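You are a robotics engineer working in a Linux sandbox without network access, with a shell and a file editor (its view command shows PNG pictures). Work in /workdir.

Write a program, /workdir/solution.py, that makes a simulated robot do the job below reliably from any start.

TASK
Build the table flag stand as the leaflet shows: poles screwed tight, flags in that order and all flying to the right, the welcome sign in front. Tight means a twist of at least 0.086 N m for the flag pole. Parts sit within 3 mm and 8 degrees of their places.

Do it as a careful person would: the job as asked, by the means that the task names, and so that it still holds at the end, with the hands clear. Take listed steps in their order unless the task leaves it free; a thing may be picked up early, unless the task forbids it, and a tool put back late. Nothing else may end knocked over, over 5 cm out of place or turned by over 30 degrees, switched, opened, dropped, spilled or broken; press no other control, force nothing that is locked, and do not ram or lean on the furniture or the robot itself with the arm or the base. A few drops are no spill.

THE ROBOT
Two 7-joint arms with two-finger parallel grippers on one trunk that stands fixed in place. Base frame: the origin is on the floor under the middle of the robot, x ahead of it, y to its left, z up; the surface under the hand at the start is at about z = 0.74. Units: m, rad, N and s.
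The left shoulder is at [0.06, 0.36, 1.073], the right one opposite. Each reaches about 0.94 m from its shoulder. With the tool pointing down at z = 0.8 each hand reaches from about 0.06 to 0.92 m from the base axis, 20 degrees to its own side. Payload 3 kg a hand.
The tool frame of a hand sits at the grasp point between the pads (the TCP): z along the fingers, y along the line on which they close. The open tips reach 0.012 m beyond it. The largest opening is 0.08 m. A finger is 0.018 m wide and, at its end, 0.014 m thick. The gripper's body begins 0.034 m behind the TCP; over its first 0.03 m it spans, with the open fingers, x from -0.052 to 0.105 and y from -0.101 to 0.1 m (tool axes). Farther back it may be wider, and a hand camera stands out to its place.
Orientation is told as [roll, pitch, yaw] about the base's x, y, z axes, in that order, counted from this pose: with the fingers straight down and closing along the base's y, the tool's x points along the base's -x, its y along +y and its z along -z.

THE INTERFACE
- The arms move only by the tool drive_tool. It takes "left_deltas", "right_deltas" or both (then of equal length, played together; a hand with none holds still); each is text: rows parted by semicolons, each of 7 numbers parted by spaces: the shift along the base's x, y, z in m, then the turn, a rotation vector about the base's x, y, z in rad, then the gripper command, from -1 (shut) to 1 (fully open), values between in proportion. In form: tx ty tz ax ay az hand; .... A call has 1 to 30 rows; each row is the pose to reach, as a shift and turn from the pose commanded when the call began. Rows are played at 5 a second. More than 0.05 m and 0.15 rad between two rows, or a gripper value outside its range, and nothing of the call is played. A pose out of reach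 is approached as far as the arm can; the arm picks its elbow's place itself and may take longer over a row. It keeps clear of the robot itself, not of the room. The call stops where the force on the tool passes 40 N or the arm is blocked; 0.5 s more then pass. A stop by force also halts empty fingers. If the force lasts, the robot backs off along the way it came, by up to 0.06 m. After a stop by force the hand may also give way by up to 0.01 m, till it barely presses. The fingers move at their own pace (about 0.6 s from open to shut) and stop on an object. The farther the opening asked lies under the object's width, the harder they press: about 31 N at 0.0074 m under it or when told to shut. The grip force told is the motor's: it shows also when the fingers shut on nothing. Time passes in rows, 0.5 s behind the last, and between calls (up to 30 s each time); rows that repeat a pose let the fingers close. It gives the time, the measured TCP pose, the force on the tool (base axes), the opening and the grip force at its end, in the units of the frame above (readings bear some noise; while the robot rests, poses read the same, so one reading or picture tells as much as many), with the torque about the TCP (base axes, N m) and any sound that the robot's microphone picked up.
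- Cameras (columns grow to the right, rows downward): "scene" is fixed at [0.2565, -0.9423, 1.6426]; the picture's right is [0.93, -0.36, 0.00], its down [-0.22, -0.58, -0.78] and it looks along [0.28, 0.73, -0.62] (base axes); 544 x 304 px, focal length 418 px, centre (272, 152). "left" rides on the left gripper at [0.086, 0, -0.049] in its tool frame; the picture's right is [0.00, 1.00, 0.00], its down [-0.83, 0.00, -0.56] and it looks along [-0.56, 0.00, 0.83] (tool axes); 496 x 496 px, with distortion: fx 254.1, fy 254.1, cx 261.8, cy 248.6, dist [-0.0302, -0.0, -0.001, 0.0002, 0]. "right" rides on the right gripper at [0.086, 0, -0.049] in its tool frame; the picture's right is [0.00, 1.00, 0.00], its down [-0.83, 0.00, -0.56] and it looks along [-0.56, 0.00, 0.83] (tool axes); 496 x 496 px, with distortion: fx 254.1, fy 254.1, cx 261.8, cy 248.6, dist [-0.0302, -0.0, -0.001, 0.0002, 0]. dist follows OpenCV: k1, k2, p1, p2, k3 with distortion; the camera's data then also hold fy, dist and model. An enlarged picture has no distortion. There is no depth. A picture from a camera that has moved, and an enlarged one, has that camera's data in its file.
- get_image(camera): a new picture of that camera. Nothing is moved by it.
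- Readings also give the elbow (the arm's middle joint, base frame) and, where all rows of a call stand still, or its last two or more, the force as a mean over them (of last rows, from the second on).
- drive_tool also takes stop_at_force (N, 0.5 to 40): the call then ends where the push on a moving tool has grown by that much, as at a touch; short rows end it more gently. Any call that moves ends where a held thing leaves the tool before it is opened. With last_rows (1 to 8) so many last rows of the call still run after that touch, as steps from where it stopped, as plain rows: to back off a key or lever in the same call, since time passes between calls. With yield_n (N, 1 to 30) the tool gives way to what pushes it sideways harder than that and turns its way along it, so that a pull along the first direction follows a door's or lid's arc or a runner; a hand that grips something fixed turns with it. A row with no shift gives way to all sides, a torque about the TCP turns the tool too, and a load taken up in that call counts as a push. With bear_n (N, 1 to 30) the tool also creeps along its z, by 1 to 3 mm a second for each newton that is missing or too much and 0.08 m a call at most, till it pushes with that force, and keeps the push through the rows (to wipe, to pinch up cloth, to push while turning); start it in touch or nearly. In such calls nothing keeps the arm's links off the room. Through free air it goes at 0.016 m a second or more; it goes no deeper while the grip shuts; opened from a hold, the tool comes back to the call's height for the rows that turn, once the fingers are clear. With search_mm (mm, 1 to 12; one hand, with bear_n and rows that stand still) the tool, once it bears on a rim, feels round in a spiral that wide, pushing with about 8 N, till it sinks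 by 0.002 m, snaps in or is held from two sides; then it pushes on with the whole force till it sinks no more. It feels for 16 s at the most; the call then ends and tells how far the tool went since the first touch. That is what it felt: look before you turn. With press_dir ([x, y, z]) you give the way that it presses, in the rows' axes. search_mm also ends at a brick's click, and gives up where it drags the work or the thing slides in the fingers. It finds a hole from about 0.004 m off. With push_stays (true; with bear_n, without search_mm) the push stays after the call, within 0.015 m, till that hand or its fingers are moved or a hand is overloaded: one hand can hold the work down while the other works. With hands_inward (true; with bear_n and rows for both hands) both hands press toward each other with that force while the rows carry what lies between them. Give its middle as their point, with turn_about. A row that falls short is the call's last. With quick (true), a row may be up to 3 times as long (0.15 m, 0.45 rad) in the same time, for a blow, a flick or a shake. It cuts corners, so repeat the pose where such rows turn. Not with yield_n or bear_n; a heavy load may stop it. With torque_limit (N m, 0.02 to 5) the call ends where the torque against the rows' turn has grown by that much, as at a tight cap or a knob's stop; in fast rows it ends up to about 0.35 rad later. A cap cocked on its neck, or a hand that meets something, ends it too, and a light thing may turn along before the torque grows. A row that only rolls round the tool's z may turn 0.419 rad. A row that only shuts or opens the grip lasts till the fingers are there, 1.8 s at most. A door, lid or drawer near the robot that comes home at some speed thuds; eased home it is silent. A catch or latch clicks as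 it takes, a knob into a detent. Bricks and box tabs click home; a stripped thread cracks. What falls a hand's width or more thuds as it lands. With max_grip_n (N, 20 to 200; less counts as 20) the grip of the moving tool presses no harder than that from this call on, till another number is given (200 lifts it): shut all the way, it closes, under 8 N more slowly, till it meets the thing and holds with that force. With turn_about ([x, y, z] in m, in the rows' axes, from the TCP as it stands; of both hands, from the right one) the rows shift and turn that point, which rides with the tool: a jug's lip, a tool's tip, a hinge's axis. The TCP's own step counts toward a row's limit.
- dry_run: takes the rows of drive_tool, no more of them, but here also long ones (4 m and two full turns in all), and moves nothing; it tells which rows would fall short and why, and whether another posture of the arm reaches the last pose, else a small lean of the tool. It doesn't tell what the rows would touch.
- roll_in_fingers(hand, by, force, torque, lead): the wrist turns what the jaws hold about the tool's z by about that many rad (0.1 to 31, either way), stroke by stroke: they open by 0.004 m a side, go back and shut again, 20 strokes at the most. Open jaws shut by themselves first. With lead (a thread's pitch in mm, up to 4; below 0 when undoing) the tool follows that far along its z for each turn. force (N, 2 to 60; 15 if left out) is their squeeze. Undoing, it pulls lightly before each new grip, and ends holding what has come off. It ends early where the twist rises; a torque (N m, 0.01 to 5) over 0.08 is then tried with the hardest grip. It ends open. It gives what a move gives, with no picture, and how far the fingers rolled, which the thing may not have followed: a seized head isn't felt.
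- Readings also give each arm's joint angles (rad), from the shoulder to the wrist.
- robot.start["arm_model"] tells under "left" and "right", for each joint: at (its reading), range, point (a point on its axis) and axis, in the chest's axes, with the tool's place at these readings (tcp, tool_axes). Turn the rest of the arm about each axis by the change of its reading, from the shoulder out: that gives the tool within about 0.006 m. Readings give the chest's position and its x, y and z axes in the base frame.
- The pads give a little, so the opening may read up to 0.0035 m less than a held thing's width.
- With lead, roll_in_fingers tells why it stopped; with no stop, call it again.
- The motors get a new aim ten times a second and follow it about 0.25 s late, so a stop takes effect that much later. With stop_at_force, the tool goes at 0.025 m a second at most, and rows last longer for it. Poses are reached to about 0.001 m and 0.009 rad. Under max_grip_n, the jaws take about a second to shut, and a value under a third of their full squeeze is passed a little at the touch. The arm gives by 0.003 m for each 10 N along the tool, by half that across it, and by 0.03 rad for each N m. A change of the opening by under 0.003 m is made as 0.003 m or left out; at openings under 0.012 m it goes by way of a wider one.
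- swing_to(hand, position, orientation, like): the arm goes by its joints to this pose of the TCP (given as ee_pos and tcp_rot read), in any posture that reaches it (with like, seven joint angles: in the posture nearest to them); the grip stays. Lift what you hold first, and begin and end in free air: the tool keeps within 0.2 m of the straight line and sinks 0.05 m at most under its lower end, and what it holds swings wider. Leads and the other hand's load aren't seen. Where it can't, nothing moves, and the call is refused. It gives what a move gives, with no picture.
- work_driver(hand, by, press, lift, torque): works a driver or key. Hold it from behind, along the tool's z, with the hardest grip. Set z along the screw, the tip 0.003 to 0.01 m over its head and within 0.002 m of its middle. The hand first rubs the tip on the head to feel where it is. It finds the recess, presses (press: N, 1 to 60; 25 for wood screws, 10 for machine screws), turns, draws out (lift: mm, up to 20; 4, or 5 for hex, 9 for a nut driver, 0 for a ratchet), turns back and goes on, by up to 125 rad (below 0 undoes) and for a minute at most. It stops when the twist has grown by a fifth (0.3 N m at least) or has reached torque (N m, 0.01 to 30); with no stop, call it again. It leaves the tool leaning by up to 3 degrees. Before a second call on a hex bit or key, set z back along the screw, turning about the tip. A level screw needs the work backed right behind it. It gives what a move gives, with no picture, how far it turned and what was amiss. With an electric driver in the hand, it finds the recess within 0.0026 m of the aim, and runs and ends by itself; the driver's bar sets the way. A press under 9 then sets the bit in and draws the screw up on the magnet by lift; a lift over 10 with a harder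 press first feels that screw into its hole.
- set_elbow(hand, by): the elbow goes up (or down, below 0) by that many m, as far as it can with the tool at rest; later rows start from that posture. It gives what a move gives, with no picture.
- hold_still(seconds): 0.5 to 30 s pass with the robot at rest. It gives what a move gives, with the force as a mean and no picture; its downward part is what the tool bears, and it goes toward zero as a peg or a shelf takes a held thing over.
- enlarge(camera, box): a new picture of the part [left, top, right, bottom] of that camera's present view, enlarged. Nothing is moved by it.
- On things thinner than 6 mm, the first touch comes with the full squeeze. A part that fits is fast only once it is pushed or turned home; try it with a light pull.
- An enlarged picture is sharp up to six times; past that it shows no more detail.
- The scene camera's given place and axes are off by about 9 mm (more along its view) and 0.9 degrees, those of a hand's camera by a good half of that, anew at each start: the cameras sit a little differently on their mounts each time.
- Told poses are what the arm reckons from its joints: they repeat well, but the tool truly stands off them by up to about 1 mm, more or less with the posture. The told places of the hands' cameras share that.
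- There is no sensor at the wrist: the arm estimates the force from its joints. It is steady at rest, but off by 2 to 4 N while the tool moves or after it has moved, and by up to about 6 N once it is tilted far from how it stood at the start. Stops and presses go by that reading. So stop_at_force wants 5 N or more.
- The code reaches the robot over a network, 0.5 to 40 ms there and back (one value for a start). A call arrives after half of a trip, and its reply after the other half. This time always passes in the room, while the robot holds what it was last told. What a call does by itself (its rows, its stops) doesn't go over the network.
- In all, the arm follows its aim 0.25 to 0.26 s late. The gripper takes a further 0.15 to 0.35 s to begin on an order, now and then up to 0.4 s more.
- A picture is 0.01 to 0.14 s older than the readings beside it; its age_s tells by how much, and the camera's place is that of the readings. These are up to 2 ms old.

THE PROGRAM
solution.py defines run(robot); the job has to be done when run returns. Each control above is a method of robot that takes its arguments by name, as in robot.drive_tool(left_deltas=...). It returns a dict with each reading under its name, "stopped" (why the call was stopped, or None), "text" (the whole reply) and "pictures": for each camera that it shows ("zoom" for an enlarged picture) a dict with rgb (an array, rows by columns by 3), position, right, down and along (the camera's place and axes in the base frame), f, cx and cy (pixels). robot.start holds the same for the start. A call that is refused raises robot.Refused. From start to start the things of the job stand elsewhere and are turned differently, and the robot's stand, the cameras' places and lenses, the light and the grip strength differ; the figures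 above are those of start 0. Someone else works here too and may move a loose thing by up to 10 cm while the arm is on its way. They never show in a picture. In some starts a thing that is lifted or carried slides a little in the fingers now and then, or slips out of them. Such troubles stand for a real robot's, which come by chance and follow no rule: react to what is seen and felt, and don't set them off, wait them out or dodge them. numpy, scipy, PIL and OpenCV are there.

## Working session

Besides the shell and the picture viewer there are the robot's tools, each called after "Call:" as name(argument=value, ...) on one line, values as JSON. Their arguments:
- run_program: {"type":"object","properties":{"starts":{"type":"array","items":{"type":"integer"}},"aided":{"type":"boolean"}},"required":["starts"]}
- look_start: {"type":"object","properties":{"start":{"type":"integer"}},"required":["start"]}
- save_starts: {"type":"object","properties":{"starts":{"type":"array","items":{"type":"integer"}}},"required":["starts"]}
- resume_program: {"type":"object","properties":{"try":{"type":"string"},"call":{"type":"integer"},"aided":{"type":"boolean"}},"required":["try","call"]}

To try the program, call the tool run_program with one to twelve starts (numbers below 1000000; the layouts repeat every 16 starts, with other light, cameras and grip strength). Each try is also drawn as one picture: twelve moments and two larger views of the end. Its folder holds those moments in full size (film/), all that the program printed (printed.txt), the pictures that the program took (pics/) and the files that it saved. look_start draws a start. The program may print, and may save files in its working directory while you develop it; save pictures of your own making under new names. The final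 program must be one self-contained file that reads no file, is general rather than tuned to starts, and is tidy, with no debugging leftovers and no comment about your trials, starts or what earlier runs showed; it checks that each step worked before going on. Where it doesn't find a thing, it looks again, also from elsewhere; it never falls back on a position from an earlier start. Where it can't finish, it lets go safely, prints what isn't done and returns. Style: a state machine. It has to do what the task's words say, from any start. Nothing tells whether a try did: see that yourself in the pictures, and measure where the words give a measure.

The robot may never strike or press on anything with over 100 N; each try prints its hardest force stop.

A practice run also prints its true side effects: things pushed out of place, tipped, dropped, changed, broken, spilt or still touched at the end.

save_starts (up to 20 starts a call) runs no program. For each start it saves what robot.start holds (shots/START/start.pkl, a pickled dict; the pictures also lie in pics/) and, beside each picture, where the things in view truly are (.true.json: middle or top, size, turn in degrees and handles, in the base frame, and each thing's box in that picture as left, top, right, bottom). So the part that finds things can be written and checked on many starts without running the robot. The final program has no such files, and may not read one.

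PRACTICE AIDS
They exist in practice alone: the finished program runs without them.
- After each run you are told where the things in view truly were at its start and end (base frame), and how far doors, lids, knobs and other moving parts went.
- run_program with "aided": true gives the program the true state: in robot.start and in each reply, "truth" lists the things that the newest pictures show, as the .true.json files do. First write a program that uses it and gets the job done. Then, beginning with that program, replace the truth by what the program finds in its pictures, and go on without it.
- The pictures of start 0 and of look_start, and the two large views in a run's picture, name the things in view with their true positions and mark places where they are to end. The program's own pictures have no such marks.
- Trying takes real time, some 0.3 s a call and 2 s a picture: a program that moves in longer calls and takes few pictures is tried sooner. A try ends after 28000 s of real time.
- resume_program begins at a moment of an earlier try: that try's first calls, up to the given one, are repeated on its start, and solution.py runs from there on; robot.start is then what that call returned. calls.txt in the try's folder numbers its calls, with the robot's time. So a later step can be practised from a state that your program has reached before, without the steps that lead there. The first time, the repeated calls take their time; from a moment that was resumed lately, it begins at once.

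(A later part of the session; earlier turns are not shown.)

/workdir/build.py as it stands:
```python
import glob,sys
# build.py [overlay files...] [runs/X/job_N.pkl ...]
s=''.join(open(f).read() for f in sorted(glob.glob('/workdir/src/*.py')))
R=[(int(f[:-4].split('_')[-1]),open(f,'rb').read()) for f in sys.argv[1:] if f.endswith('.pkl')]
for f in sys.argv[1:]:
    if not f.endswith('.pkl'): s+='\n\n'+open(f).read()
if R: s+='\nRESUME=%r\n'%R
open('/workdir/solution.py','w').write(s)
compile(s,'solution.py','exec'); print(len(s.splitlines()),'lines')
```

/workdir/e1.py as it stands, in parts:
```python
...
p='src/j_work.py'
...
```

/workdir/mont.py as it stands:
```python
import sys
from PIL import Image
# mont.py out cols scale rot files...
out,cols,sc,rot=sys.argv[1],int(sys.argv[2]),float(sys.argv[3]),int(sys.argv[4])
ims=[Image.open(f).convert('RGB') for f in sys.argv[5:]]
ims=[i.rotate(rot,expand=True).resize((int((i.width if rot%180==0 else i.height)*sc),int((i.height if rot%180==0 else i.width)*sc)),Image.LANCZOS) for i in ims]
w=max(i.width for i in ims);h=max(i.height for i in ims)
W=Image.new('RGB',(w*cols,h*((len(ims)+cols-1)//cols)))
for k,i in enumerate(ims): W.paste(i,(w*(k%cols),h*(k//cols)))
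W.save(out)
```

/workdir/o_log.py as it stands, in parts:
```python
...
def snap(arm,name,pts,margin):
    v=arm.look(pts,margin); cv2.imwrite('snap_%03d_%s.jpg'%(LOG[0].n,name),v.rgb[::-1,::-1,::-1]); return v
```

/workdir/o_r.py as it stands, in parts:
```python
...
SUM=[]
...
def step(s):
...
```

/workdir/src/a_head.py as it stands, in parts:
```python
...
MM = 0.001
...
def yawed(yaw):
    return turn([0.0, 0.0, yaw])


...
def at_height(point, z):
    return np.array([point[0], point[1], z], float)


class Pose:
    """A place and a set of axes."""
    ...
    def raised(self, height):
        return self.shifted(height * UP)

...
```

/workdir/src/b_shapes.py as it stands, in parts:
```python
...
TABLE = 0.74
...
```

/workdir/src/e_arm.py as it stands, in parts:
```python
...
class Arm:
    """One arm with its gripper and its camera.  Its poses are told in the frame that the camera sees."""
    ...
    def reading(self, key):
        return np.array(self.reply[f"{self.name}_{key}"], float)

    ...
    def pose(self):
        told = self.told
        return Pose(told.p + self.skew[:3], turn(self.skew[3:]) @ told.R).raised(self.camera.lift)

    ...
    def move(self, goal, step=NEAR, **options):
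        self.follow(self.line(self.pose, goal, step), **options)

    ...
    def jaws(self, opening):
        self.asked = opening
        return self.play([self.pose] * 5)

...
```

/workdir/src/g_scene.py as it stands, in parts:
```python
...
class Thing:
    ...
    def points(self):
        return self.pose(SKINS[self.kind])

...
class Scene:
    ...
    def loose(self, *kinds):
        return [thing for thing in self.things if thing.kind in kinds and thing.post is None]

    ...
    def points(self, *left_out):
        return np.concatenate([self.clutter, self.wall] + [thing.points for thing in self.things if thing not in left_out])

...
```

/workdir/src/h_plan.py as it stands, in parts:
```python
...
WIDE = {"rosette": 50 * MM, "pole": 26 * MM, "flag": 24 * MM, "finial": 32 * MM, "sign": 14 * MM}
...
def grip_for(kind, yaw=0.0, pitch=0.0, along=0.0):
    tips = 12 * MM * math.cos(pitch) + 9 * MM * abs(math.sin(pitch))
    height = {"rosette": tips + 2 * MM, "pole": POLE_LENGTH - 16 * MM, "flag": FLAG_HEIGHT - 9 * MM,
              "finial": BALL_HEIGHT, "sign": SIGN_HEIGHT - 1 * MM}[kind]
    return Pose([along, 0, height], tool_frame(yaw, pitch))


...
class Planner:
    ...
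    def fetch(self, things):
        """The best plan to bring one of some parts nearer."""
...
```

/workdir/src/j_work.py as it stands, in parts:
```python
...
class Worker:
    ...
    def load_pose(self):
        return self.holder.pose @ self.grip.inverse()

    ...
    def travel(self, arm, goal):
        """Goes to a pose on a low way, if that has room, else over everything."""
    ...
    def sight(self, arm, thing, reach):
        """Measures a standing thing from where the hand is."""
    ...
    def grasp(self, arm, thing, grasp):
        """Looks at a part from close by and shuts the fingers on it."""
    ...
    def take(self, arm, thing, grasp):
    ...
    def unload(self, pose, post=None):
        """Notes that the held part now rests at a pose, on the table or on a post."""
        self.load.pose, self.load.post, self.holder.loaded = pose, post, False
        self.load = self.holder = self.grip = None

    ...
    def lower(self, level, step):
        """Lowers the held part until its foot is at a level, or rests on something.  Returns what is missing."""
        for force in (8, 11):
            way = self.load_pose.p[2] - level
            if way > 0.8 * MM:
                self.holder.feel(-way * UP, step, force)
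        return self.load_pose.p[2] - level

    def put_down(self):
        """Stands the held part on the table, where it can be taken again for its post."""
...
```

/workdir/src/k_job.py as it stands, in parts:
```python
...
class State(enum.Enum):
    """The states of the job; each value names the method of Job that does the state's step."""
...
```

```bash
cd /workdir; grep -A1 "PUT_DOWN: a sign" runs/04[56]_*/printed.txt | grep text | cut -c1-330; sed -n '599,613p' runs/046_start67/calls.txt | cut -c1-420; ls runs/046_start67/pics | awk -F_ '$1>=600 && $1<=613'
```

```text
runs/045_start39/printed.txt-   text: ["right joints allow a turn about the tool's z of: [3.665, -3.491]"] [[-0.665, -0.541, -0.009, 2.475, -0.005, 1.211, -0.672], [0.766, 0.354, -0.005, 2.314, -0.005, 0.471, -0.803]]
runs/045_start45/printed.txt-   text: ["right joints allow a turn about the tool's z of: [3.665, -3.491]"] [[-0.67, -0.541, -0.005, 2.477, 0.0, 1.206, -0.674], [0.714, 0.328, 0.066, 2.393, 0.613, 0.284, -1.374]]
runs/046_start67/printed.txt-   text: ["right joints allow a turn about the tool's z of: [3.665, -4.538]"] [[-0.456, -0.702, -0.021, 2.587, -0.01, 1.257, -0.466], [0.586, 0.379, 0.323, 2.358, 1.417, -0.04, -1.611]]
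599 1528.9 s drive_tool
600 1533.2 s drive_tool
601 1535.2 s swing_to
602 1539.1 s drive_tool
603 1540.2 s drive_tool
604 1542.9 s drive_tool
605 1544.8 s drive_tool
606 1545.7 s drive_tool
607 1547.7 s drive_tool
608 1549.2 s drive_tool
609 1550.9 s drive_tool
610 1552.8 s drive_tool
611 1553.7 s drive_tool
612 1553.7 s enlarge
613 1557.1 s drive_tool
605_zoom.json
605_zoom.png
607_zoom.json
607_zoom.png
613_zoom.json
613_zoom.png
```

```bash
cd /workdir; cat > o_z.py <<'E'
def main(job):
    while job.state is not State.CHOOSE: job.state=job.step()
    sign=job.scene.loose('sign')[0]; rng=np.random.default_rng(int(abs(sign.pose.p[1])*1e4))
    plan=job.planner.fetch([sign]); job.take(plan.arm,sign,plan.grasp); arm=plan.arm
    over=job.planner.put_down(arm,sign,job.grip).raised(0.035); job.travel(arm,over@job.grip)
    def shot(tag): snap(arm,'%d%s'%(k,tag),sign.points[sign.points[:,2]>0.765],0.01); print('   ',tag,arm.pose.p*1000,np.round(arm.reading('tcp_rot'),3).tolist(),arm.opening*1000,arm.reading('contact_force'))
    for k in range(14):
        print('trial',k,job.grip.p*1000,round(math.degrees(arm.pose.lean)),arm.reading('joint angles'))
        if job.lower(TABLE+5*MM,2*MM)<2*MM: job.lower(TABLE-1.5*MM,Arm.CREEP)
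        job.unload(Pose(at_height(job.load_pose.p,TABLE),yawed(job.load_pose.yaw)))
        shot('a')
        arm.jaws(arm.opening+3.3*MM); shot('b')
        arm.jaws(arm.opening+3.3*MM); shot('c')
        arm.jaws(WIDE['sign']); shot('d')
        arm.move(arm.pose.raised(0.055),10*MM); shot('e')
        try: job.sight(arm,sign,8*MM)
        except Trouble: SUM.append('toppled in trial %d'%k); return
        opts=[g for g in (grip_for('sign',y,p).raised(4*MM) for y in (0,math.pi) for p in np.radians([15,25,-15,-25])) if job.planner.grasp(arm,sign,g,job.scene.points(sign))[0]<4 and (sign.pose@g).R[:,1]@arm.pose.R[:,1]>0]
        g=opts[rng.integers(len(opts))]; job.take(arm,sign,sign.pose@g)
    SUM.append('no topple')
E
python build.py o_log.py o_r.py o_z.py
```

```text
2873 lines
```

Call:
run_program(starts=[67,45,39,35])

```text
start 67: the program ran to its end; ended at 359 s after 279 calls; force stops 0; side effects: none; picture: runs/047_start67/film.png
truly, at the start (base frame, m): weighted flag base middle [0.565, 0.05, 0.764], turned -90.0 degrees; rosette middle [0.479, -0.007, 0.744], turned -11.0 degrees; table flag middle [0.825, -0.207, 0.784], turned -92.0 degrees; ball finial middle [0.491, -0.393, 0.755], turned -67.0 degrees; rosette middle [0.456, 0.049, 0.744], turned -82.0 degrees; table flag middle [0.785, -0.206, 0.784], turned -92.0 degrees; ball finial middle [0.69, -0.054, 0.755], turned -81.0 degrees; rosette middle [0.719, 0.189, 0.744], turned 124.0 degrees; table flag middle [0.745, -0.204, 0.784], turned -92.0 degrees; ball finial middle [0.789, -0.348, 0.755], turned 88.0 degrees; rosette middle [0.736, -0.018, 0.744], turned -161.0 degrees; table flag middle [0.705, -0.203, 0.784], turned -92.0 degrees; ball finial middle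 [0.603, -0.361, 0.755], turned 157.0 degrees; welcome sign middle [0.66, -0.206, 0.764], turned -92.0 degrees; flag pole middle [0.729, 0.387, 0.839], turned 62.0 degrees; flag pole middle [0.791, 0.354, 0.839], turned 62.0 degrees
truly, at the end (base frame, m): weighted flag base middle [0.565, 0.05, 0.764], turned -90.0 degrees; rosette middle [0.479, -0.007, 0.744], turned -11.0 degrees; table flag middle [0.825, -0.207, 0.784], turned -92.0 degrees; rosette middle [0.456, 0.049, 0.744], turned -82.0 degrees; table flag middle [0.785, -0.206, 0.784], turned -92.0 degrees; ball finial middle [0.69, -0.054, 0.755], turned -81.0 degrees; rosette middle [0.719, 0.189, 0.744], turned 124.0 degrees; table flag middle [0.745, -0.204, 0.784], turned -92.0 degrees; rosette middle [0.736, -0.018, 0.744], turned -161.0 degrees; table flag middle [0.705, -0.203, 0.784], turned -92.0 degrees; welcome sign middle [0.428, -0.087, 0.741], turned -89.0 degrees; flag pole middle [0.729, 0.387, 0.839], turned 62.0 degrees; flag pole middle [0.791, 0.354, 0.839], turned 62.0 degrees; flag pole middle [0.697, 0.325, 0.839], turned 62.0 degrees; flag pole middle [0.759, 0.292, 0.839], turned 62.0 degrees; flag holder middle [0.742, -0.21, 0.761], turned -92.0 degrees
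                                                                                                                                                                                                                                                                                                                                                                                                                                                                                                                                                                                                                                                                                                                                                                                                                                                                                                                                                                                                                                                                                                                                                                                                                                                                                                                                                                                                                                                                                                                                                                                                                                                                                                                                                                                                                                                                                                                                                                                                                                                                                                                                                                                                                                                                                                                                                                                                                                                                                                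                                                                 
SUM 279 0 w658 toppled in trial 9

start 45: the program ran to its end; ended at 479 s after 380 calls; force stops 0; side effects: flag sign is still touched; picture: runs/047_start45/film.png
truly, at the start (base frame, m): weighted flag base middle [0.618, 0.259, 0.764], turned -93.0 degrees; rosette middle [0.725, 0.423, 0.744], turned 137.0 degrees; table flag middle [0.819, -0.022, 0.784], turned -93.0 degrees; ball finial middle [0.822, -0.178, 0.755], turned -148.0 degrees; rosette middle [0.866, 0.374, 0.744], turned -171.0 degrees; table flag middle [0.779, -0.02, 0.784], turned -93.0 degrees; ball finial middle [0.75, 0.095, 0.755], turned -85.0 degrees; rosette middle [0.746, 0.147, 0.744], turned -1.0 degrees; table flag middle [0.739, -0.018, 0.784], turned -93.0 degrees; ball finial middle [0.877, 0.224, 0.755], turned 119.0 degrees; rosette middle [0.78, 0.283, 0.744], turned -136.0 degrees; table flag middle [0.699, -0.016, 0.784], turned -93.0 degrees; ball finial middle [0.535, 0.084, 0.755], turned -11.0 degrees; welcome sign middle [0.653, -0.02, 0.764], turned -93.0 degrees; flag pole middle [0.564, 0.603, 0.839], turned 101.0 degrees; flag pole middle [0.633, 0.617, 0.839], turned 101.0 degrees
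truly, at the end (base frame, m): weighted flag base middle [0.618, 0.259, 0.764], turned -93.0 degrees; rosette middle [0.725, 0.423, 0.744], turned 137.0 degrees; table flag middle [0.819, -0.022, 0.784], turned -93.0 degrees; ball finial middle [0.822, -0.178, 0.755], turned -148.0 degrees; rosette middle [0.866, 0.374, 0.744], turned -171.0 degrees; table flag middle [0.779, -0.02, 0.784], turned -93.0 degrees; ball finial middle [0.75, 0.095, 0.755], turned -85.0 degrees; rosette middle [0.746, 0.147, 0.744], turned -1.0 degrees; table flag middle [0.739, -0.018, 0.784], turned -93.0 degrees; ball finial middle [0.877, 0.224, 0.755], turned 119.0 degrees; rosette middle [0.78, 0.283, 0.744], turned -136.0 degrees; table flag middle [0.699, -0.016, 0.784], turned -93.0 degrees; ball finial middle [0.535, 0.084, 0.755], turned -11.0 degrees; welcome sign middle [0.443, 0.0, 0.777], turned -89.0 degrees; flag pole middle [0.564, 0.603, 0.839], turned 101.0 degrees; flag pole middle [0.633, 0.617, 0.839], turned 101.0 degrees
                                                                                                                                                                                                                                                                                                                                                                                                                                                                                                                                                                                                                                                                                                                                                                                                                                                                                                                                                                                                                                                                                                                                                                                                                                                                                                                                                                                                            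                                                                                                                                                                                                                                                                                                                                                                                                                                                                                                                                                                                                                                                                                                                                                                                                                                                                                                                                                                                                                                                                                                                                                              
SUM 380 0 w861 no topple

start 39: the program ran to its end; ended at 242 s after 164 calls; force stops 0; side effects: none; picture: runs/047_start39/film.png
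truly, at the start (base frame, m): weighted flag base middle [0.623, 0.214, 0.764], turned -89.0 degrees; rosette middle [0.572, 0.587, 0.744], turned -50.0 degrees; table flag middle [0.858, -0.062, 0.784], turned -88.0 degrees; ball finial middle [0.565, -0.147, 0.755], turned -61.0 degrees; rosette middle [0.718, 0.198, 0.744], turned -115.0 degrees; table flag middle [0.818, -0.064, 0.784], turned -88.0 degrees; ball finial middle [0.543, 0.006, 0.755], turned 44.0 degrees; rosette middle [0.813, 0.128, 0.744], turned 60.0 degrees; table flag middle [0.778, -0.065, 0.784], turned -88.0 degrees; ball finial middle [0.638, -0.05, 0.755], turned 146.0 degrees; rosette middle [0.494, 0.375, 0.744], turned 93.0 degrees; table flag middle [0.738, -0.067, 0.784], turned -88.0 degrees; ball finial middle [0.777, -0.205, 0.755], turned -171.0 degrees; welcome sign middle [0.693, -0.074, 0.764], turned -88.0 degrees; flag pole middle [0.655, 0.525, 0.839], turned 90.0 degrees; flag pole middle [0.725, 0.525, 0.839], turned 90.0 degrees
truly, at the end (base frame, m): weighted flag base middle [0.623, 0.214, 0.764], turned -89.0 degrees; rosette middle [0.572, 0.587, 0.744], turned -50.0 degrees; table flag middle [0.858, -0.062, 0.784], turned -88.0 degrees; ball finial middle [0.565, -0.147, 0.755], turned -61.0 degrees; rosette middle [0.718, 0.198, 0.744], turned -115.0 degrees; table flag middle [0.818, -0.064, 0.784], turned -88.0 degrees; ball finial middle [0.543, 0.006, 0.755], turned 44.0 degrees; rosette middle [0.813, 0.128, 0.744], turned 60.0 degrees; table flag middle [0.778, -0.065, 0.784], turned -88.0 degrees; ball finial middle [0.638, -0.05, 0.755], turned 146.0 degrees; rosette middle [0.494, 0.375, 0.744], turned 93.0 degrees; table flag middle [0.738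, -0.067, 0.784], turned -88.0 degrees; ball finial middle [0.777, -0.205, 0.755], turned -171.0 degrees; welcome sign middle [0.423, -0.001, 0.741], turned -90.0 degrees; flag pole middle [0.655, 0.525, 0.839], turned 90.0 degrees; flag pole middle [0.725, 0.525, 0.839], turned 90.0 degrees
                                                                                                                                                                                                                                                                                                                                                                                                                                                                                                                                                                                                                                                                                                                                                                                                                                                                                                                                                                                                                                                                                                                                                                                                                                                                                                                                                                                                                                                                                                                                                                                                                                                                                                                                                                                                                                                                                                                                                                                                                                                                                                                                                                                           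                                                                                                                                                                                                                                                                                                                                                                      
SUM 164 0 w451 toppled in trial 3

start 35: the program ran to its end; ended at 461 s after 370 calls; force stops 0; side effects: flag sign is still touched; picture: runs/047_start35/film.png
truly, at the start (base frame, m): weighted flag base middle [0.565, 0.05, 0.764], turned -90.0 degrees; rosette middle [0.479, -0.007, 0.744], turned -11.0 degrees; table flag middle [0.825, -0.207, 0.784], turned -92.0 degrees; ball finial middle [0.491, -0.393, 0.755], turned -67.0 degrees; rosette middle [0.456, 0.049, 0.744], turned -82.0 degrees; table flag middle [0.785, -0.206, 0.784], turned -92.0 degrees; ball finial middle [0.69, -0.054, 0.755], turned -81.0 degrees; rosette middle [0.719, 0.189, 0.744], turned 124.0 degrees; table flag middle [0.745, -0.204, 0.784], turned -92.0 degrees; ball finial middle [0.789, -0.348, 0.755], turned 88.0 degrees; rosette middle [0.736, -0.018, 0.744], turned -161.0 degrees; table flag middle [0.705, -0.203, 0.784], turned -92.0 degrees; ball finial middle [0.603, -0.361, 0.755], turned 157.0 degrees; welcome sign middle [0.66, -0.206, 0.764], turned -92.0 degrees; flag pole middle [0.729, 0.387, 0.839], turned 62.0 degrees; flag pole middle [0.791, 0.354, 0.839], turned 62.0 degrees
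truly, at the end (base frame, m): weighted flag base middle [0.565, 0.05, 0.764], turned -90.0 degrees; rosette middle [0.479, -0.007, 0.744], turned -11.0 degrees; table flag middle [0.825, -0.207, 0.784], turned -92.0 degrees; rosette middle [0.456, 0.049, 0.744], turned -82.0 degrees; table flag middle [0.785, -0.206, 0.784], turned -92.0 degrees; ball finial middle [0.69, -0.054, 0.755], turned -81.0 degrees; rosette middle [0.719, 0.189, 0.744], turned 124.0 degrees; table flag middle [0.745, -0.204, 0.784], turned -92.0 degrees; rosette middle [0.736, -0.018, 0.744], turned -161.0 degrees; table flag middle [0.705, -0.203, 0.784], turned -92.0 degrees; welcome sign middle [0.411, -0.091, 0.777], turned -91.0 degrees; flag pole middle [0.729, 0.387, 0.839], turned 62.0 degrees; flag pole middle [0.791, 0.354, 0.839], turned 62.0 degrees; flag pole middle [0.697, 0.325, 0.839], turned 62.0 degrees; flag pole middle [0.759, 0.292, 0.839], turned 62.0 degrees; flag holder middle [0.742, -0.21, 0.761], turned -92.0 degrees
                                                                                                                                                                                                                                                                                                                                                                                                                                                                                                                                                                                                                                                                                                                                                                                                                                                                                                                                                                                                                                                                                                                                                                                                                                                                                                                                                                                                               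                                                                                                                                                                                                                                                                                                                                                                                                                                                                                                                                                                                                                                                                                                                                                                                                                                                                                                                                                                                                                                                                                                                                                           
SUM 370 0 w847 no topple
```

```bash
cd /workdir; grep -A14 "^trial 9" runs/047_start67/printed.txt | grep -v fit_ | cut -c1-170;  grep -A14 "^trial 3" runs/047_start39/printed.txt | grep -v fit_| cut -c1-170; python mont.py v/a.png 5 0.6 0 runs/047_start67/snap_*_8?.jpg runs/047_start67/snap_*_9?.jpg runs/047_start39/snap_*_3?.jpg
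```

```text
trial 9 [ 0.29 -0.   38.94] 15 [ 0.59  0.33  0.1   2.44 -0.44  0.58 -0.52]
  #266 drive r n8 {'stop_at_force': 8} p[409.7, -87.9, 783.6] F[-1.7, 0.6, -1.8] T[-0.11, -0.3, 0.3] op2.2 g29  
  #267 drive r n7 {'stop_at_force': 8} p[410.0, -88.2, 779.2] F[-3.4, 0.9, 1.7] T[-0.28, -0.17, 0.34] op2.2 g29  
  #268 drive r n2 {'stop_at_force': 11} p[410.3, -88.2, 779.2] F[-3.3, 1.7, 5.9] T[-0.31, -0.16, 0.35] op2.2 g29  
    a [410.65 -87.72 778.92] [0.0, 0.262, 1.593] 2.2 [-3.3  1.7  5.9]
    b [410.6  -87.63 778.91] [0.002, 0.262, 1.593] 6.5 [-2.6  1.3 -1.3]
    c [410.6  -87.63 778.91] [0.002, 0.262, 1.593] 10.4 [-2.6  1.3 -1.3]
    d [410.6  -87.63 778.91] [0.002, 0.262, 1.593] 14.5 [-2.6  1.3 -1.3]
    e [410.37 -88.13 833.82] [0.002, 0.262, 1.593] 14.5 [-1.8  0.8 -2.5]

                                                                                                                                                                          
SUM 279 0 w658 toppled in trial 9
trial 3 [-0.19  0.   39.73] 25 [ 0.85  0.54 -0.01  2.05 -0.36  0.92 -0.47]
  #150 drive r n7 {'stop_at_force': 8} p[439.5, -0.2, 785.8] F[-2.2, -3.9, -0.1] T[0.07, -0.18, 0.07] op2.1 g32  
  #151 drive r n1 {'stop_at_force': 11} p[439.4, -0.2, 784.6] F[-2.2, -3.8, -0.7] T[0.14, -0.15, 0.16] op2.1 g32  
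  #152 drive r n7 {'stop_at_force': 8} p[439.6, -0.0, 779.8] F[-1.8, -3.5, 3.1] T[0.12, -0.14, 0.0] op2.1 g32  
  #153 drive r n2 {'stop_at_force': 11} p[439.7, 0.1, 779.8] F[-2.5, -4.6, 6.1] T[0.13, -0.11, 0.0] op2.1 g32  
    a [439.71   0.78 779.68] [-0.001, 0.431, 1.569] 2.1 [-2.5 -4.6  6.1]
    b [439.61   0.82 779.83] [-0.001, 0.431, 1.569] 6.3 [-1.8 -3.1  0.5]
    c [439.61   0.72 779.83] [-0.001, 0.431, 1.569] 8.8 [-1.8 -3.1  0.6]
    d [439.61   0.72 779.83] [-0.001, 0.431, 1.569] 13.6 [-1.8 -3.   0.6]
    e [439.57   0.84 834.54] [-0.001, 0.431, 1.569] 13.6 [-1.5 -1.6 -2.2]

                                                                                                                                                                          
SUM 164 0 w451 toppled in trial 3
```

View /workdir/v/a.png

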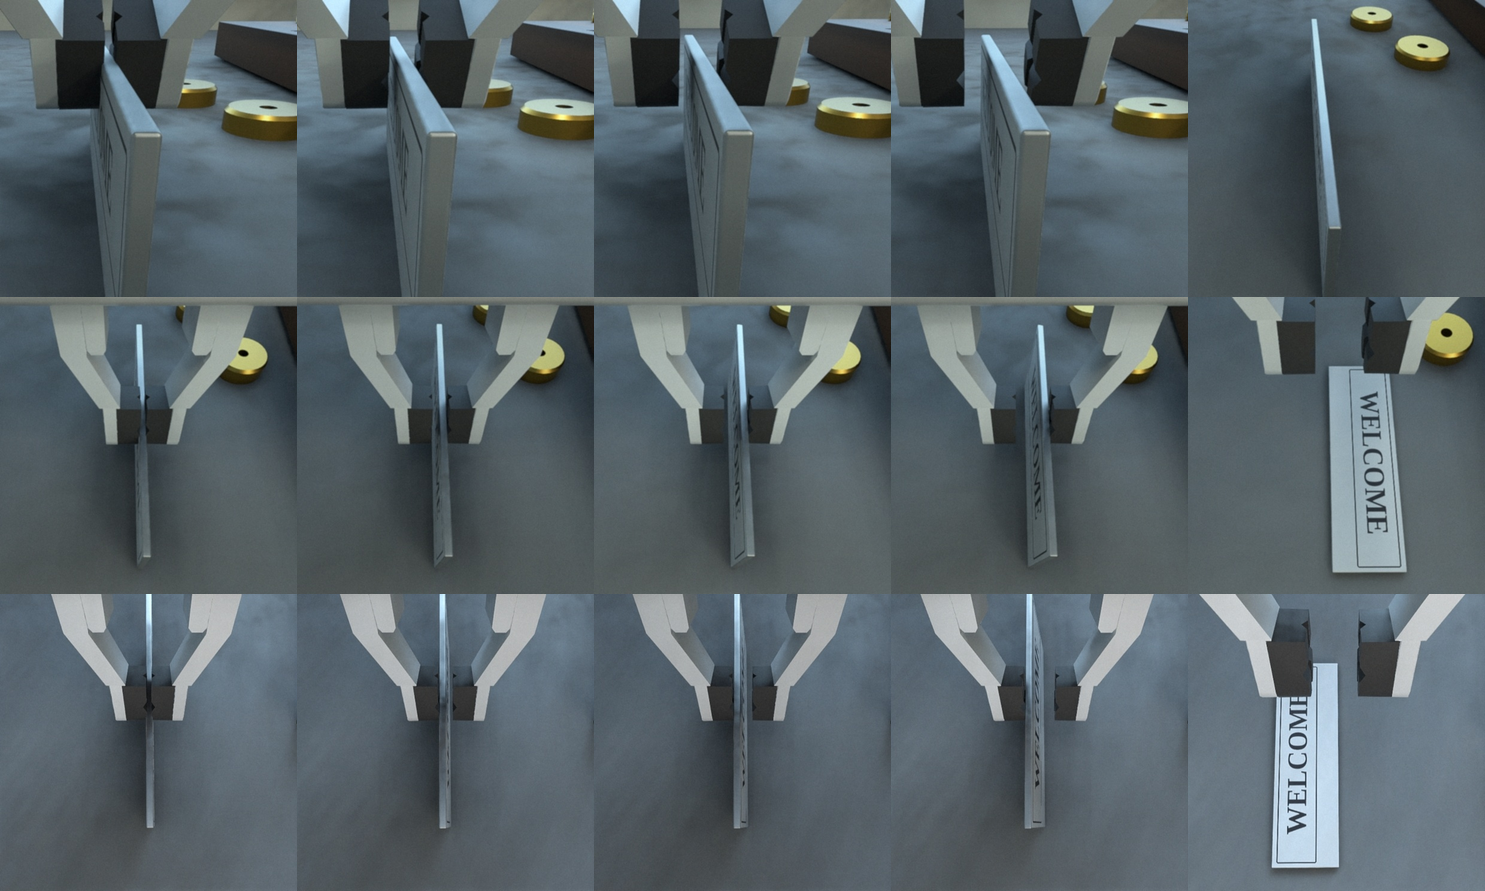

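```bash
cd /workdir; ls; wc -l src/*.py; cat build.py; cat o_z.py
```

```text
build.py
cal.pkl
dev.py
e1.py
e2.py
e3.py
e4.py
e5.py
ed.py
lg.sh
lib0.py
mk.py
mont.py
o_c.py
o_log.py
o_meas.py
o_r.py
o_x.py
o_y.py
o_z.py
pics
runs
shots
solution.py
src
src_bak1
src_bak2
src_bak3
src_bak4
src_bak5
src_bak6
start0
sub.py
t1.py
t10.py
t11.py
t12.py
t13.py
t14.py
t15.py
t16.py
t17.py
t18.py
t19.py
t2.py
t20.py
t21.py
t22.py
t23.py
t24.py
t25.py
t26.py
t27.py
t28.py
t29.py
t3.py
t30.py
t31.py
t32.py
t33.py
t34.py
t35.py
t36.py
t37.py
t38.py
t39.py
t4.py
t40.py
t5.py
t50.py
t51.py
t52.py
t53.py
t54.py
t55.py
t56.py
t57.py
t58.py
t59.py
t6.py
t60.py
t61.py
t62.py
t63.py
t64.py
t65.py
t66.py
t67.py
t68.py
t69.py
t7.py
t70.py
t71.py
t72.py
t73.py
t74.py
t75.py
t76.py
t77.py
t8.py
t9.py
tr.py
v
vis0.py
   102 src/a_head.py
    59 src/b_shapes.py
   259 src/c_vision.py
   228 src/d_survey.py
   222 src/e_arm.py
    79 src/f_room.py
   168 src/g_scene.py
   178 src/g_search.py
   503 src/h_plan.py
   568 src/j_work.py
   357 src/k_job.py
  2723 total
import glob,sys
# build.py [overlay files...] [runs/X/job_N.pkl ...]
s=''.join(open(f).read() for f in sorted(glob.glob('/workdir/src/*.py')))
R=[(int(f[:-4].split('_')[-1]),open(f,'rb').read()) for f in sys.argv[1:] if f.endswith('.pkl')]
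for f in sys.argv[1:]:
    if not f.endswith('.pkl'): s+='\n\n'+open(f).read()
if R: s+='\nRESUME=%r\n'%R
open('/workdir/solution.py','w').write(s)
compile(s,'solution.py','exec'); print(len(s.splitlines()),'lines')
def main(job):
    while job.state is not State.CHOOSE: job.state=job.step()
    sign=job.scene.loose('sign')[0]; rng=np.random.default_rng(int(abs(sign.pose.p[1])*1e4))
    plan=job.planner.fetch([sign]); job.take(plan.arm,sign,plan.grasp); arm=plan.arm
    over=job.planner.put_down(arm,sign,job.grip).raised(0.035); job.travel(arm,over@job.grip)
    def shot(tag): snap(arm,'%d%s'%(k,tag),sign.points[sign.points[:,2]>0.765],0.01); print('   ',tag,arm.pose.p*1000,np.round(arm.reading('tcp_rot'),3).tolist(),arm.opening*1000,arm.reading('contact_force'))
    for k in range(14):
        print('trial',k,job.grip.p*1000,round(math.degrees(arm.pose.lean)),arm.reading('joint angles'))
        if job.lower(TABLE+5*MM,2*MM)<2*MM: job.lower(TABLE-1.5*MM,Arm.CREEP)
        job.unload(Pose(at_height(job.load_pose.p,TABLE),yawed(job.load_pose.yaw)))
        shot('a')
        arm.jaws(arm.opening+3.3*MM); shot('b')
        arm.jaws(arm.opening+3.3*MM); shot('c')
        arm.jaws(WIDE['sign']); shot('d')
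        arm.move(arm.pose.raised(0.055),10*MM); shot('e')
        try: job.sight(arm,sign,8*MM)
        except Trouble: SUM.append('toppled in trial %d'%k); return
        opts=[g for g in (grip_for('sign',y,p).raised(4*MM) for y in (0,math.pi) for p in np.radians([15,25,-15,-25])) if job.planner.grasp(arm,sign,g,job.scene.points(sign))[0]<4 and (sign.pose@g).R[:,1]@arm.pose.R[:,1]>0]
        g=opts[rng.integers(len(opts))]; job.take(arm,sign,sign.pose@g)
    SUM.append('no topple')
```

```bash
cd /workdir; cat src/k_job.py
```

```text
# ------------------------------------------------------------------ the job

class State(enum.Enum):
    """The states of the job; each value names the method of Job that does the state's step."""
    SURVEY = "survey"
    LAY_OUT = "lay_out"
    CALIBRATE = "calibrate"
    SEARCH = "search"
    CHOOSE = "choose"
    SWING = "swing_flag"
    TAKE = "take_part"
    PICK_UP = "pick_part_up"
    PUSH = "push_part"
    HAND_OVER = "hand_part_over"
    PUT_DOWN = "put_part_down"
    LAY_DOWN = "lay_part_down"
    FIT = "fit_part"
    TIGHTEN = "tighten"
    REVISIT = "revisit"
    CHECK = "check"
    MEND = "mend"
    RECOVER = "recover"
    FINISH = "finish"
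    END = None


PATIENCE = 12       # so many setbacks in a row are borne
MOST_STEPS = 400

# How much too high (mm) a part may look on its seat.  What does not yield to mending is an error of the measurement.
SEAT_MARGINS = {"rosette": 2.5, "pole": 2.5, "flag": 4.0, "finial": 2.5, "sign": 6.0}


class Job(Worker):
    """The state machine.  Each state's method does its step and returns the next state."""

    def __init__(self, robot):
        super().__init__(robot)
        self.state = State.SURVEY
        self.views = []         # the pictures of the last survey
        self.plan = NO_PLAN
        self.laid_out = False   # whether the scene has been laid out with calibrated cameras
        self.setbacks = 0       # since a part was last found to sit as it should
        self.inspected = False  # whether the flags have been looked at again, after everything else

    def run(self):
        for count in itertools.count():
            if self.state is State.END:
                return
            if self.setbacks > PATIENCE or count > MOST_STEPS:
                self.state = State.FINISH
            self.state = self.step()

    def step(self):
        try:
            return getattr(self, self.state.value)()
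        except (Trouble, self.robot.Refused) as trouble:
            print(f"{self.state.name}: {trouble}")
            self.setbacks += 1
            return State.RECOVER

    # -------- the states

    def survey(self):
        self.photograph()
        if not self.laid_out:
            return State.LAY_OUT
        for fixture in self.scene.loose(*FIXTURES):
            if pose := self.masked_survey().moved(fixture):
                self.scene.move_fixture(fixture, pose)
        return State.CHOOSE if self.load else State.SEARCH

    def lay_out(self):
        self.find_fixtures()
        self.find_small_parts()
        self.find_clutter()
        self.laid_out = all(arm.camera.calibrated for arm in self.arms)
        return State.CHOOSE if self.laid_out else State.CALIBRATE

    def calibrate(self):
        for arm in self.arms:
            if not arm.camera.calibrated:
                self.calibrate_arm(arm)
        return State.LAY_OUT

    def search(self):
        for part in self.scene.loose(*STEPS):
            if part.doubts:
                self.search_for(part)
        self.find_clutter()
        return State.CHOOSE

    def choose(self):
        """Picks the next thing to do, in the leaflet's order."""
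        scene = self.scene
        if self.load:
            return self.choose_for_load()
        if scene.step is None:
            if self.inspected:
                return State.FINISH
            self.inspected = True
            for flag in scene.mounted("flag"):
                flag.done = False
        for part in scene.mounted(scene.step):
            if not part.done:
                self.plan = Plan(0.0, None, part)
                return State.REVISIT if part.kind != "pole" or part.spun > THREAD_TURN / 2 else State.MEND
        rescue = cheapest(map(self.planner.rescue, scene.fallen()), NO_PLAN)
        self.plan = rescue
        if rescue.cost > 3 * EASY:
            self.plan = self.choose_push(2)
        if self.plan.cost == math.inf:
            self.plan = self.choose_part(scene.step)
        if self.plan.cost == math.inf:
            self.plan = rescue if rescue.cost < math.inf else self.choose_push(6)
        if self.plan.cost == math.inf:
            for part in scene.at_hand(scene.step):
                part.doubts = 1
            raise Trouble(f"no {scene.step} can be brought to its post")
        plan = self.plan
        return State.PUSH if plan.end else State.PICK_UP if plan.width else State.SWING if plan.swing else State.TAKE

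    def choose_push(self, most):
        return cheapest((self.planner.push(part) for part in self.scene.fallen() if part.pushes < most), NO_PLAN)

    def choose_part(self, kind):
        scene, planner = self.scene, self.planner
        if kind == "pole" and not scene.mounted(kind) and (plan := planner.fetch(planner.hemmed_in())).cost < math.inf:
            return plan
        for post in scene.empty_posts(kind)[::-1]:
            plan = planner.next_move([part for part in scene.at_hand(kind) if post in scene.posts_for(part)], post)
            if plan.cost < math.inf:
                return plan
        return NO_PLAN

    def choose_for_load(self):
        if self.fumbles > 3:
            return State.LAY_DOWN
        if not stands(self.grip):
            return State.HAND_OVER
        return State.PUT_DOWN if self.plan.post is None or self.fumbles > 1 else State.FIT

    def swing_flag(self):
        self.swing(self.plan.thing, self.plan.swing)
        return State.CHOOSE

    def take_part(self):
        self.take(self.plan.arm, self.plan.thing, self.plan.grasp)
        return State.PUT_DOWN if self.plan.post is None else State.FIT

    def pick_part_up(self):
        self.pick_up(self.plan.arm, self.plan.thing, self.plan.grasp, self.plan.width)
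        return State.CHOOSE

    def push_part(self):
        self.push(self.plan.arm, self.plan.thing, self.plan.grasp, self.plan.end)
        return State.SURVEY

    def hand_part_over(self):
        self.hand_over()
        self.plan = Plan(0.0, self.holder, self.load, None, self.planner.post_for(self.holder, self.load, self.grip))
        return State.CHOOSE

    def put_part_down(self):
        self.put_down()
        return State.CHOOSE

    def lay_part_down(self):
        self.lay_down()
        return State.SURVEY

    def fit_part(self):
        post = self.plan.post
        if self.load.kind == "sign":
            self.slot_in(post)
        else:
            self.drive_home(self.thread_on(post), post)
        return State.CHECK

    def tighten(self):
        self.wrench(self.plan.thing)
        self.plan.thing.done, self.setbacks = True, 0
        return State.CHOOSE

    def revisit(self):
        part = self.plan.thing
        arm, pose = self.planner.viewpoint(part)
        self.plan, arm.asked = self.plan._replace(arm=arm), WIDE[part.kind]
        self.travel(arm, pose)
        return State.CHECK

    def check(self):
        part = self.plan.thing
        high, turned = self.check_seat(self.plan.arm, part)
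        if high > (SEAT_MARGINS[part.kind] + part.mends / 2) * MM or abs(turned) > math.radians(4):
            self.setbacks += 1
            return State.MEND
        if part.kind == "pole":
            return State.TIGHTEN
        part.done, self.setbacks = True, 0
        return State.CHOOSE

    def mend(self):
        part = self.plan.thing
        arm, grasp = self.planner.regrasp(part)
        self.plan, part.mends = Plan(0.0, arm, part, grasp, part.post), part.mends + 1
        self.reseat(arm, part, grasp)
        return State.CHECK

    def recover(self):
        """Gets clear of what went wrong, so that the table can be looked at anew."""
        if self.aim:
            arm, pose = self.aim
            arm.shunned.append(pose)
            self.aim = None
        if self.load:
            self.fumbles += 1
            self.check_hold()
        for arm in sorted(self.arms, key=lambda it: it.loaded):
            self.back_off(arm)
        for part in self.scene.fallen():
            part.doubts += part is not self.load
        for part in self.scene.things:
            if part.kind in STEPS and not part.done and part.doubts > 1:
                part.post = None
        misplaced = any(thing.doubts and thing.post is not None for thing in self.scene.things)
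        return State.CHOOSE if self.load and not misplaced else State.SURVEY

    def finish(self):
        """Lets go of whatever is held, takes the hands away and tells what is not done."""
        for action in [self.lay_down, self.let_down] + [functools.partial(self.park, arm) for arm in self.arms]:
            try:
                if self.load or action not in (self.lay_down, self.let_down):
                    action()
            except (Trouble, self.robot.Refused) as trouble:
                print(f"FINISH: {trouble}")
        undone = [f"{kind} ({count})" for kind in STEPS
                  if (count := len(self.scene.empty_posts(kind)) + sum(not part.done for part in self.scene.mounted(kind)))]
        print("Not done: " + ", ".join(undone) if undone else "The flag stand is built.")
        return State.END

    # -------- finding things

    def photograph(self):
        """Takes pictures of the whole table; after a setback it takes them from other places."""
        shift = 0.04 * math.sin(2.0 * self.setbacks)
        self.views = []
        for arm, ys in zip(self.arms, ((0.40, 0.16), (-0.35, -0.08))):
            self.make_way(arm)
            views = []
            for x, y in ((0.42, ys[0]), (0.66, ys[0]), (0.66, ys[1]), (0.42, ys[1])):
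                self.aloft(arm, x + shift, y - abs(shift))
                views.append(arm.picture([42, 0, 482, 440]))
                if arm is self.holder:
                    views[-1].carried = [self.load_pose(piece) for piece in self.load.shape]
            arm.camera.grey = table_tint(views)
            self.views += views

    def photograph_place(self, place, radius):
        """Takes enlarged pictures of a place from all round it."""
        arm = min(self.arms, key=lambda it: flat_distance(it.shoulder, place))
        self.make_way(arm)
        views = []
        for side in np.radians([-95, -35, 35, 95]):
            yaw = arm.azimuth(place) + side
            x, y, _ = place - 0.14 * yawed(yaw)[:, 0]
            self.aloft(arm, max(x, 0.3), min(y, self.scene.wall[0, 1] - 0.16), yaw)
            views.append(arm.look(place, radius))
        return views

    def find_fixtures(self):
        """Lays out the scene from scratch: the base, the block with the poles, and the rack with the flags and the sign."""
        survey = Survey(self.views)
        base, (block, poles), flags = survey.base(), survey.block(), survey.flags()
        if base is None or block is None or len(poles) < len(POSTS) or len(flags) < len(POSTS):
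            raise Trouble("the base, the poles and the flags are not all to be seen")
        things = [Thing("base", base), Thing("block", block), Thing("rack", flags["green"])]
        things += [Thing("stud", Pose(base(STUD_PLACES[post])), post=post) for post in POSTS]
        things += [Thing("pole", Pose(place)) for place in poles]
        things += [Thing("flag", pose, colour) for colour, pose in flags.items()]
        things += [Thing("peg", Pose(pose.p)) for pose in flags.values()]
        self.scene.things = things + [Thing("sign", flags["green"] @ Pose(SIGN_IN_RACK))]

    def known_pieces(self):
        """The pieces of the parts whose places are known."""
        return [piece for part in self.scene.things for piece in part.pieces
                if part.kind in STEPS + ("stud",) and part is not self.load and (part.done or not part.doubts)]

    def masked_survey(self):
        """The survey, less the known parts, which could be taken for others."""
        survey = Survey(self.views)
        survey.hide(self.known_pieces())
        return survey

    def find_small_parts(self):
        """Adds the rosettes and the finials to the scene; those that don't show are left to a later search."""
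        scene = self.scene
        for kind, places in zip(("rosette", "finial"), self.masked_survey().loose_parts(scene.loose(*FIXTURES))):
            scene.things += [Thing(kind, Pose(place)) for place in places]
            for _ in POSTS[len(places):]:
                scene.things.append(Thing(kind, Pose(at_height(scene.find("base").pose.p, TABLE))))
                scene.things[-1].doubts = 1

    def find_clutter(self):
        survey = self.masked_survey()
        self.scene.wall, self.scene.front = survey.wall(), np.clip(survey.front(), 0.30, 0.36)
        self.scene.clutter = survey.clutter([piece for thing in self.scene.things for piece in thing.pieces])

    def search_for(self, part):
        """Looks closely at the places where the survey shows a lost part's colour."""
        for place in sightings(self.masked_survey(), part, self.scene.clutter):
            pose = locate(self.photograph_place(place, SEARCH_RADIUS[part.kind]), part, place, self.known_pieces())
            if pose:
                part.pose, part.doubts = pose, 0
                part.pose, part.post = self.scene.grounded(part), self.scene.post_under(part)
                return

    def calibration_poses(self, arm, place):
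        """Free poses that look at a place, in groups that share the arm's posture."""
        middle, points = arm.twisted(place, np.zeros(3), 0.3 * math.sin(2.0 * self.setbacks)).yaw, self.scene.points()
        groups = [[Pose(at_height(place, TABLE + height), tool_frame(middle + yaw)) for yaw in yaws]
                  for height, yaws in ((0.28, (0, -1.5, 1.5)), (0.12, (1.5, 0, -1.5)))]
        for shift, roll in ((0.05, 0), (-0.05, 0), (0, 0.4), (0, -0.4)):
            groups.append([Pose(place, tool_frame(middle, 0, roll)) @ Pose([0, shift, -0.135])])
        return [[pose for pose in poses if effort(arm, [pose], Arm.OPEN, points) < math.inf] for poses in groups]

    def calibrate_arm(self, arm):
        """Finds the true place of an arm's camera by looking at one small part from many sides."""
        scene = self.scene

        def awkwardness(part):
            poses = sum(self.calibration_poses(arm, part.pose.p), [])
            if len(poses) < FEWEST_SIGHTS:
                return math.inf
            return (effort(arm, poses, Arm.OPEN, scene.points()) + flat_distance(part.pose.p, (0.58, 0.12 * arm.side))
                    - 2 * len(poses) + 1.2 * (part.kind == "rosette"))      # a rosette's flank mirrors the table

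        part = min(scene.at_hand("rosette", "finial"), key=awkwardness, default=None)
        if part is None or awkwardness(part) == math.inf:
            raise Trouble(f"the {arm.name} camera has nothing to be calibrated by")
        groups = self.calibration_poses(arm, part.pose.p)
        views = []
        for poses in groups:
            views.append([])
            for pose in poses:
                self.travel(arm, pose)
                views[-1].append(arm.look(part.pose.p + 0.01 * UP, 0.038))
        screens = [piece for other in scene.loose(*ROUND) if other is not part for piece in other.pieces]
        if not calibrate(arm.camera, views, part.shape, part.pose.p, screens):
            self.aim = arm, sum(groups, [])[0]
            raise Trouble(f"the pictures of the {arm.name} camera do not agree")


def run(robot):
    Job(robot).run()
```

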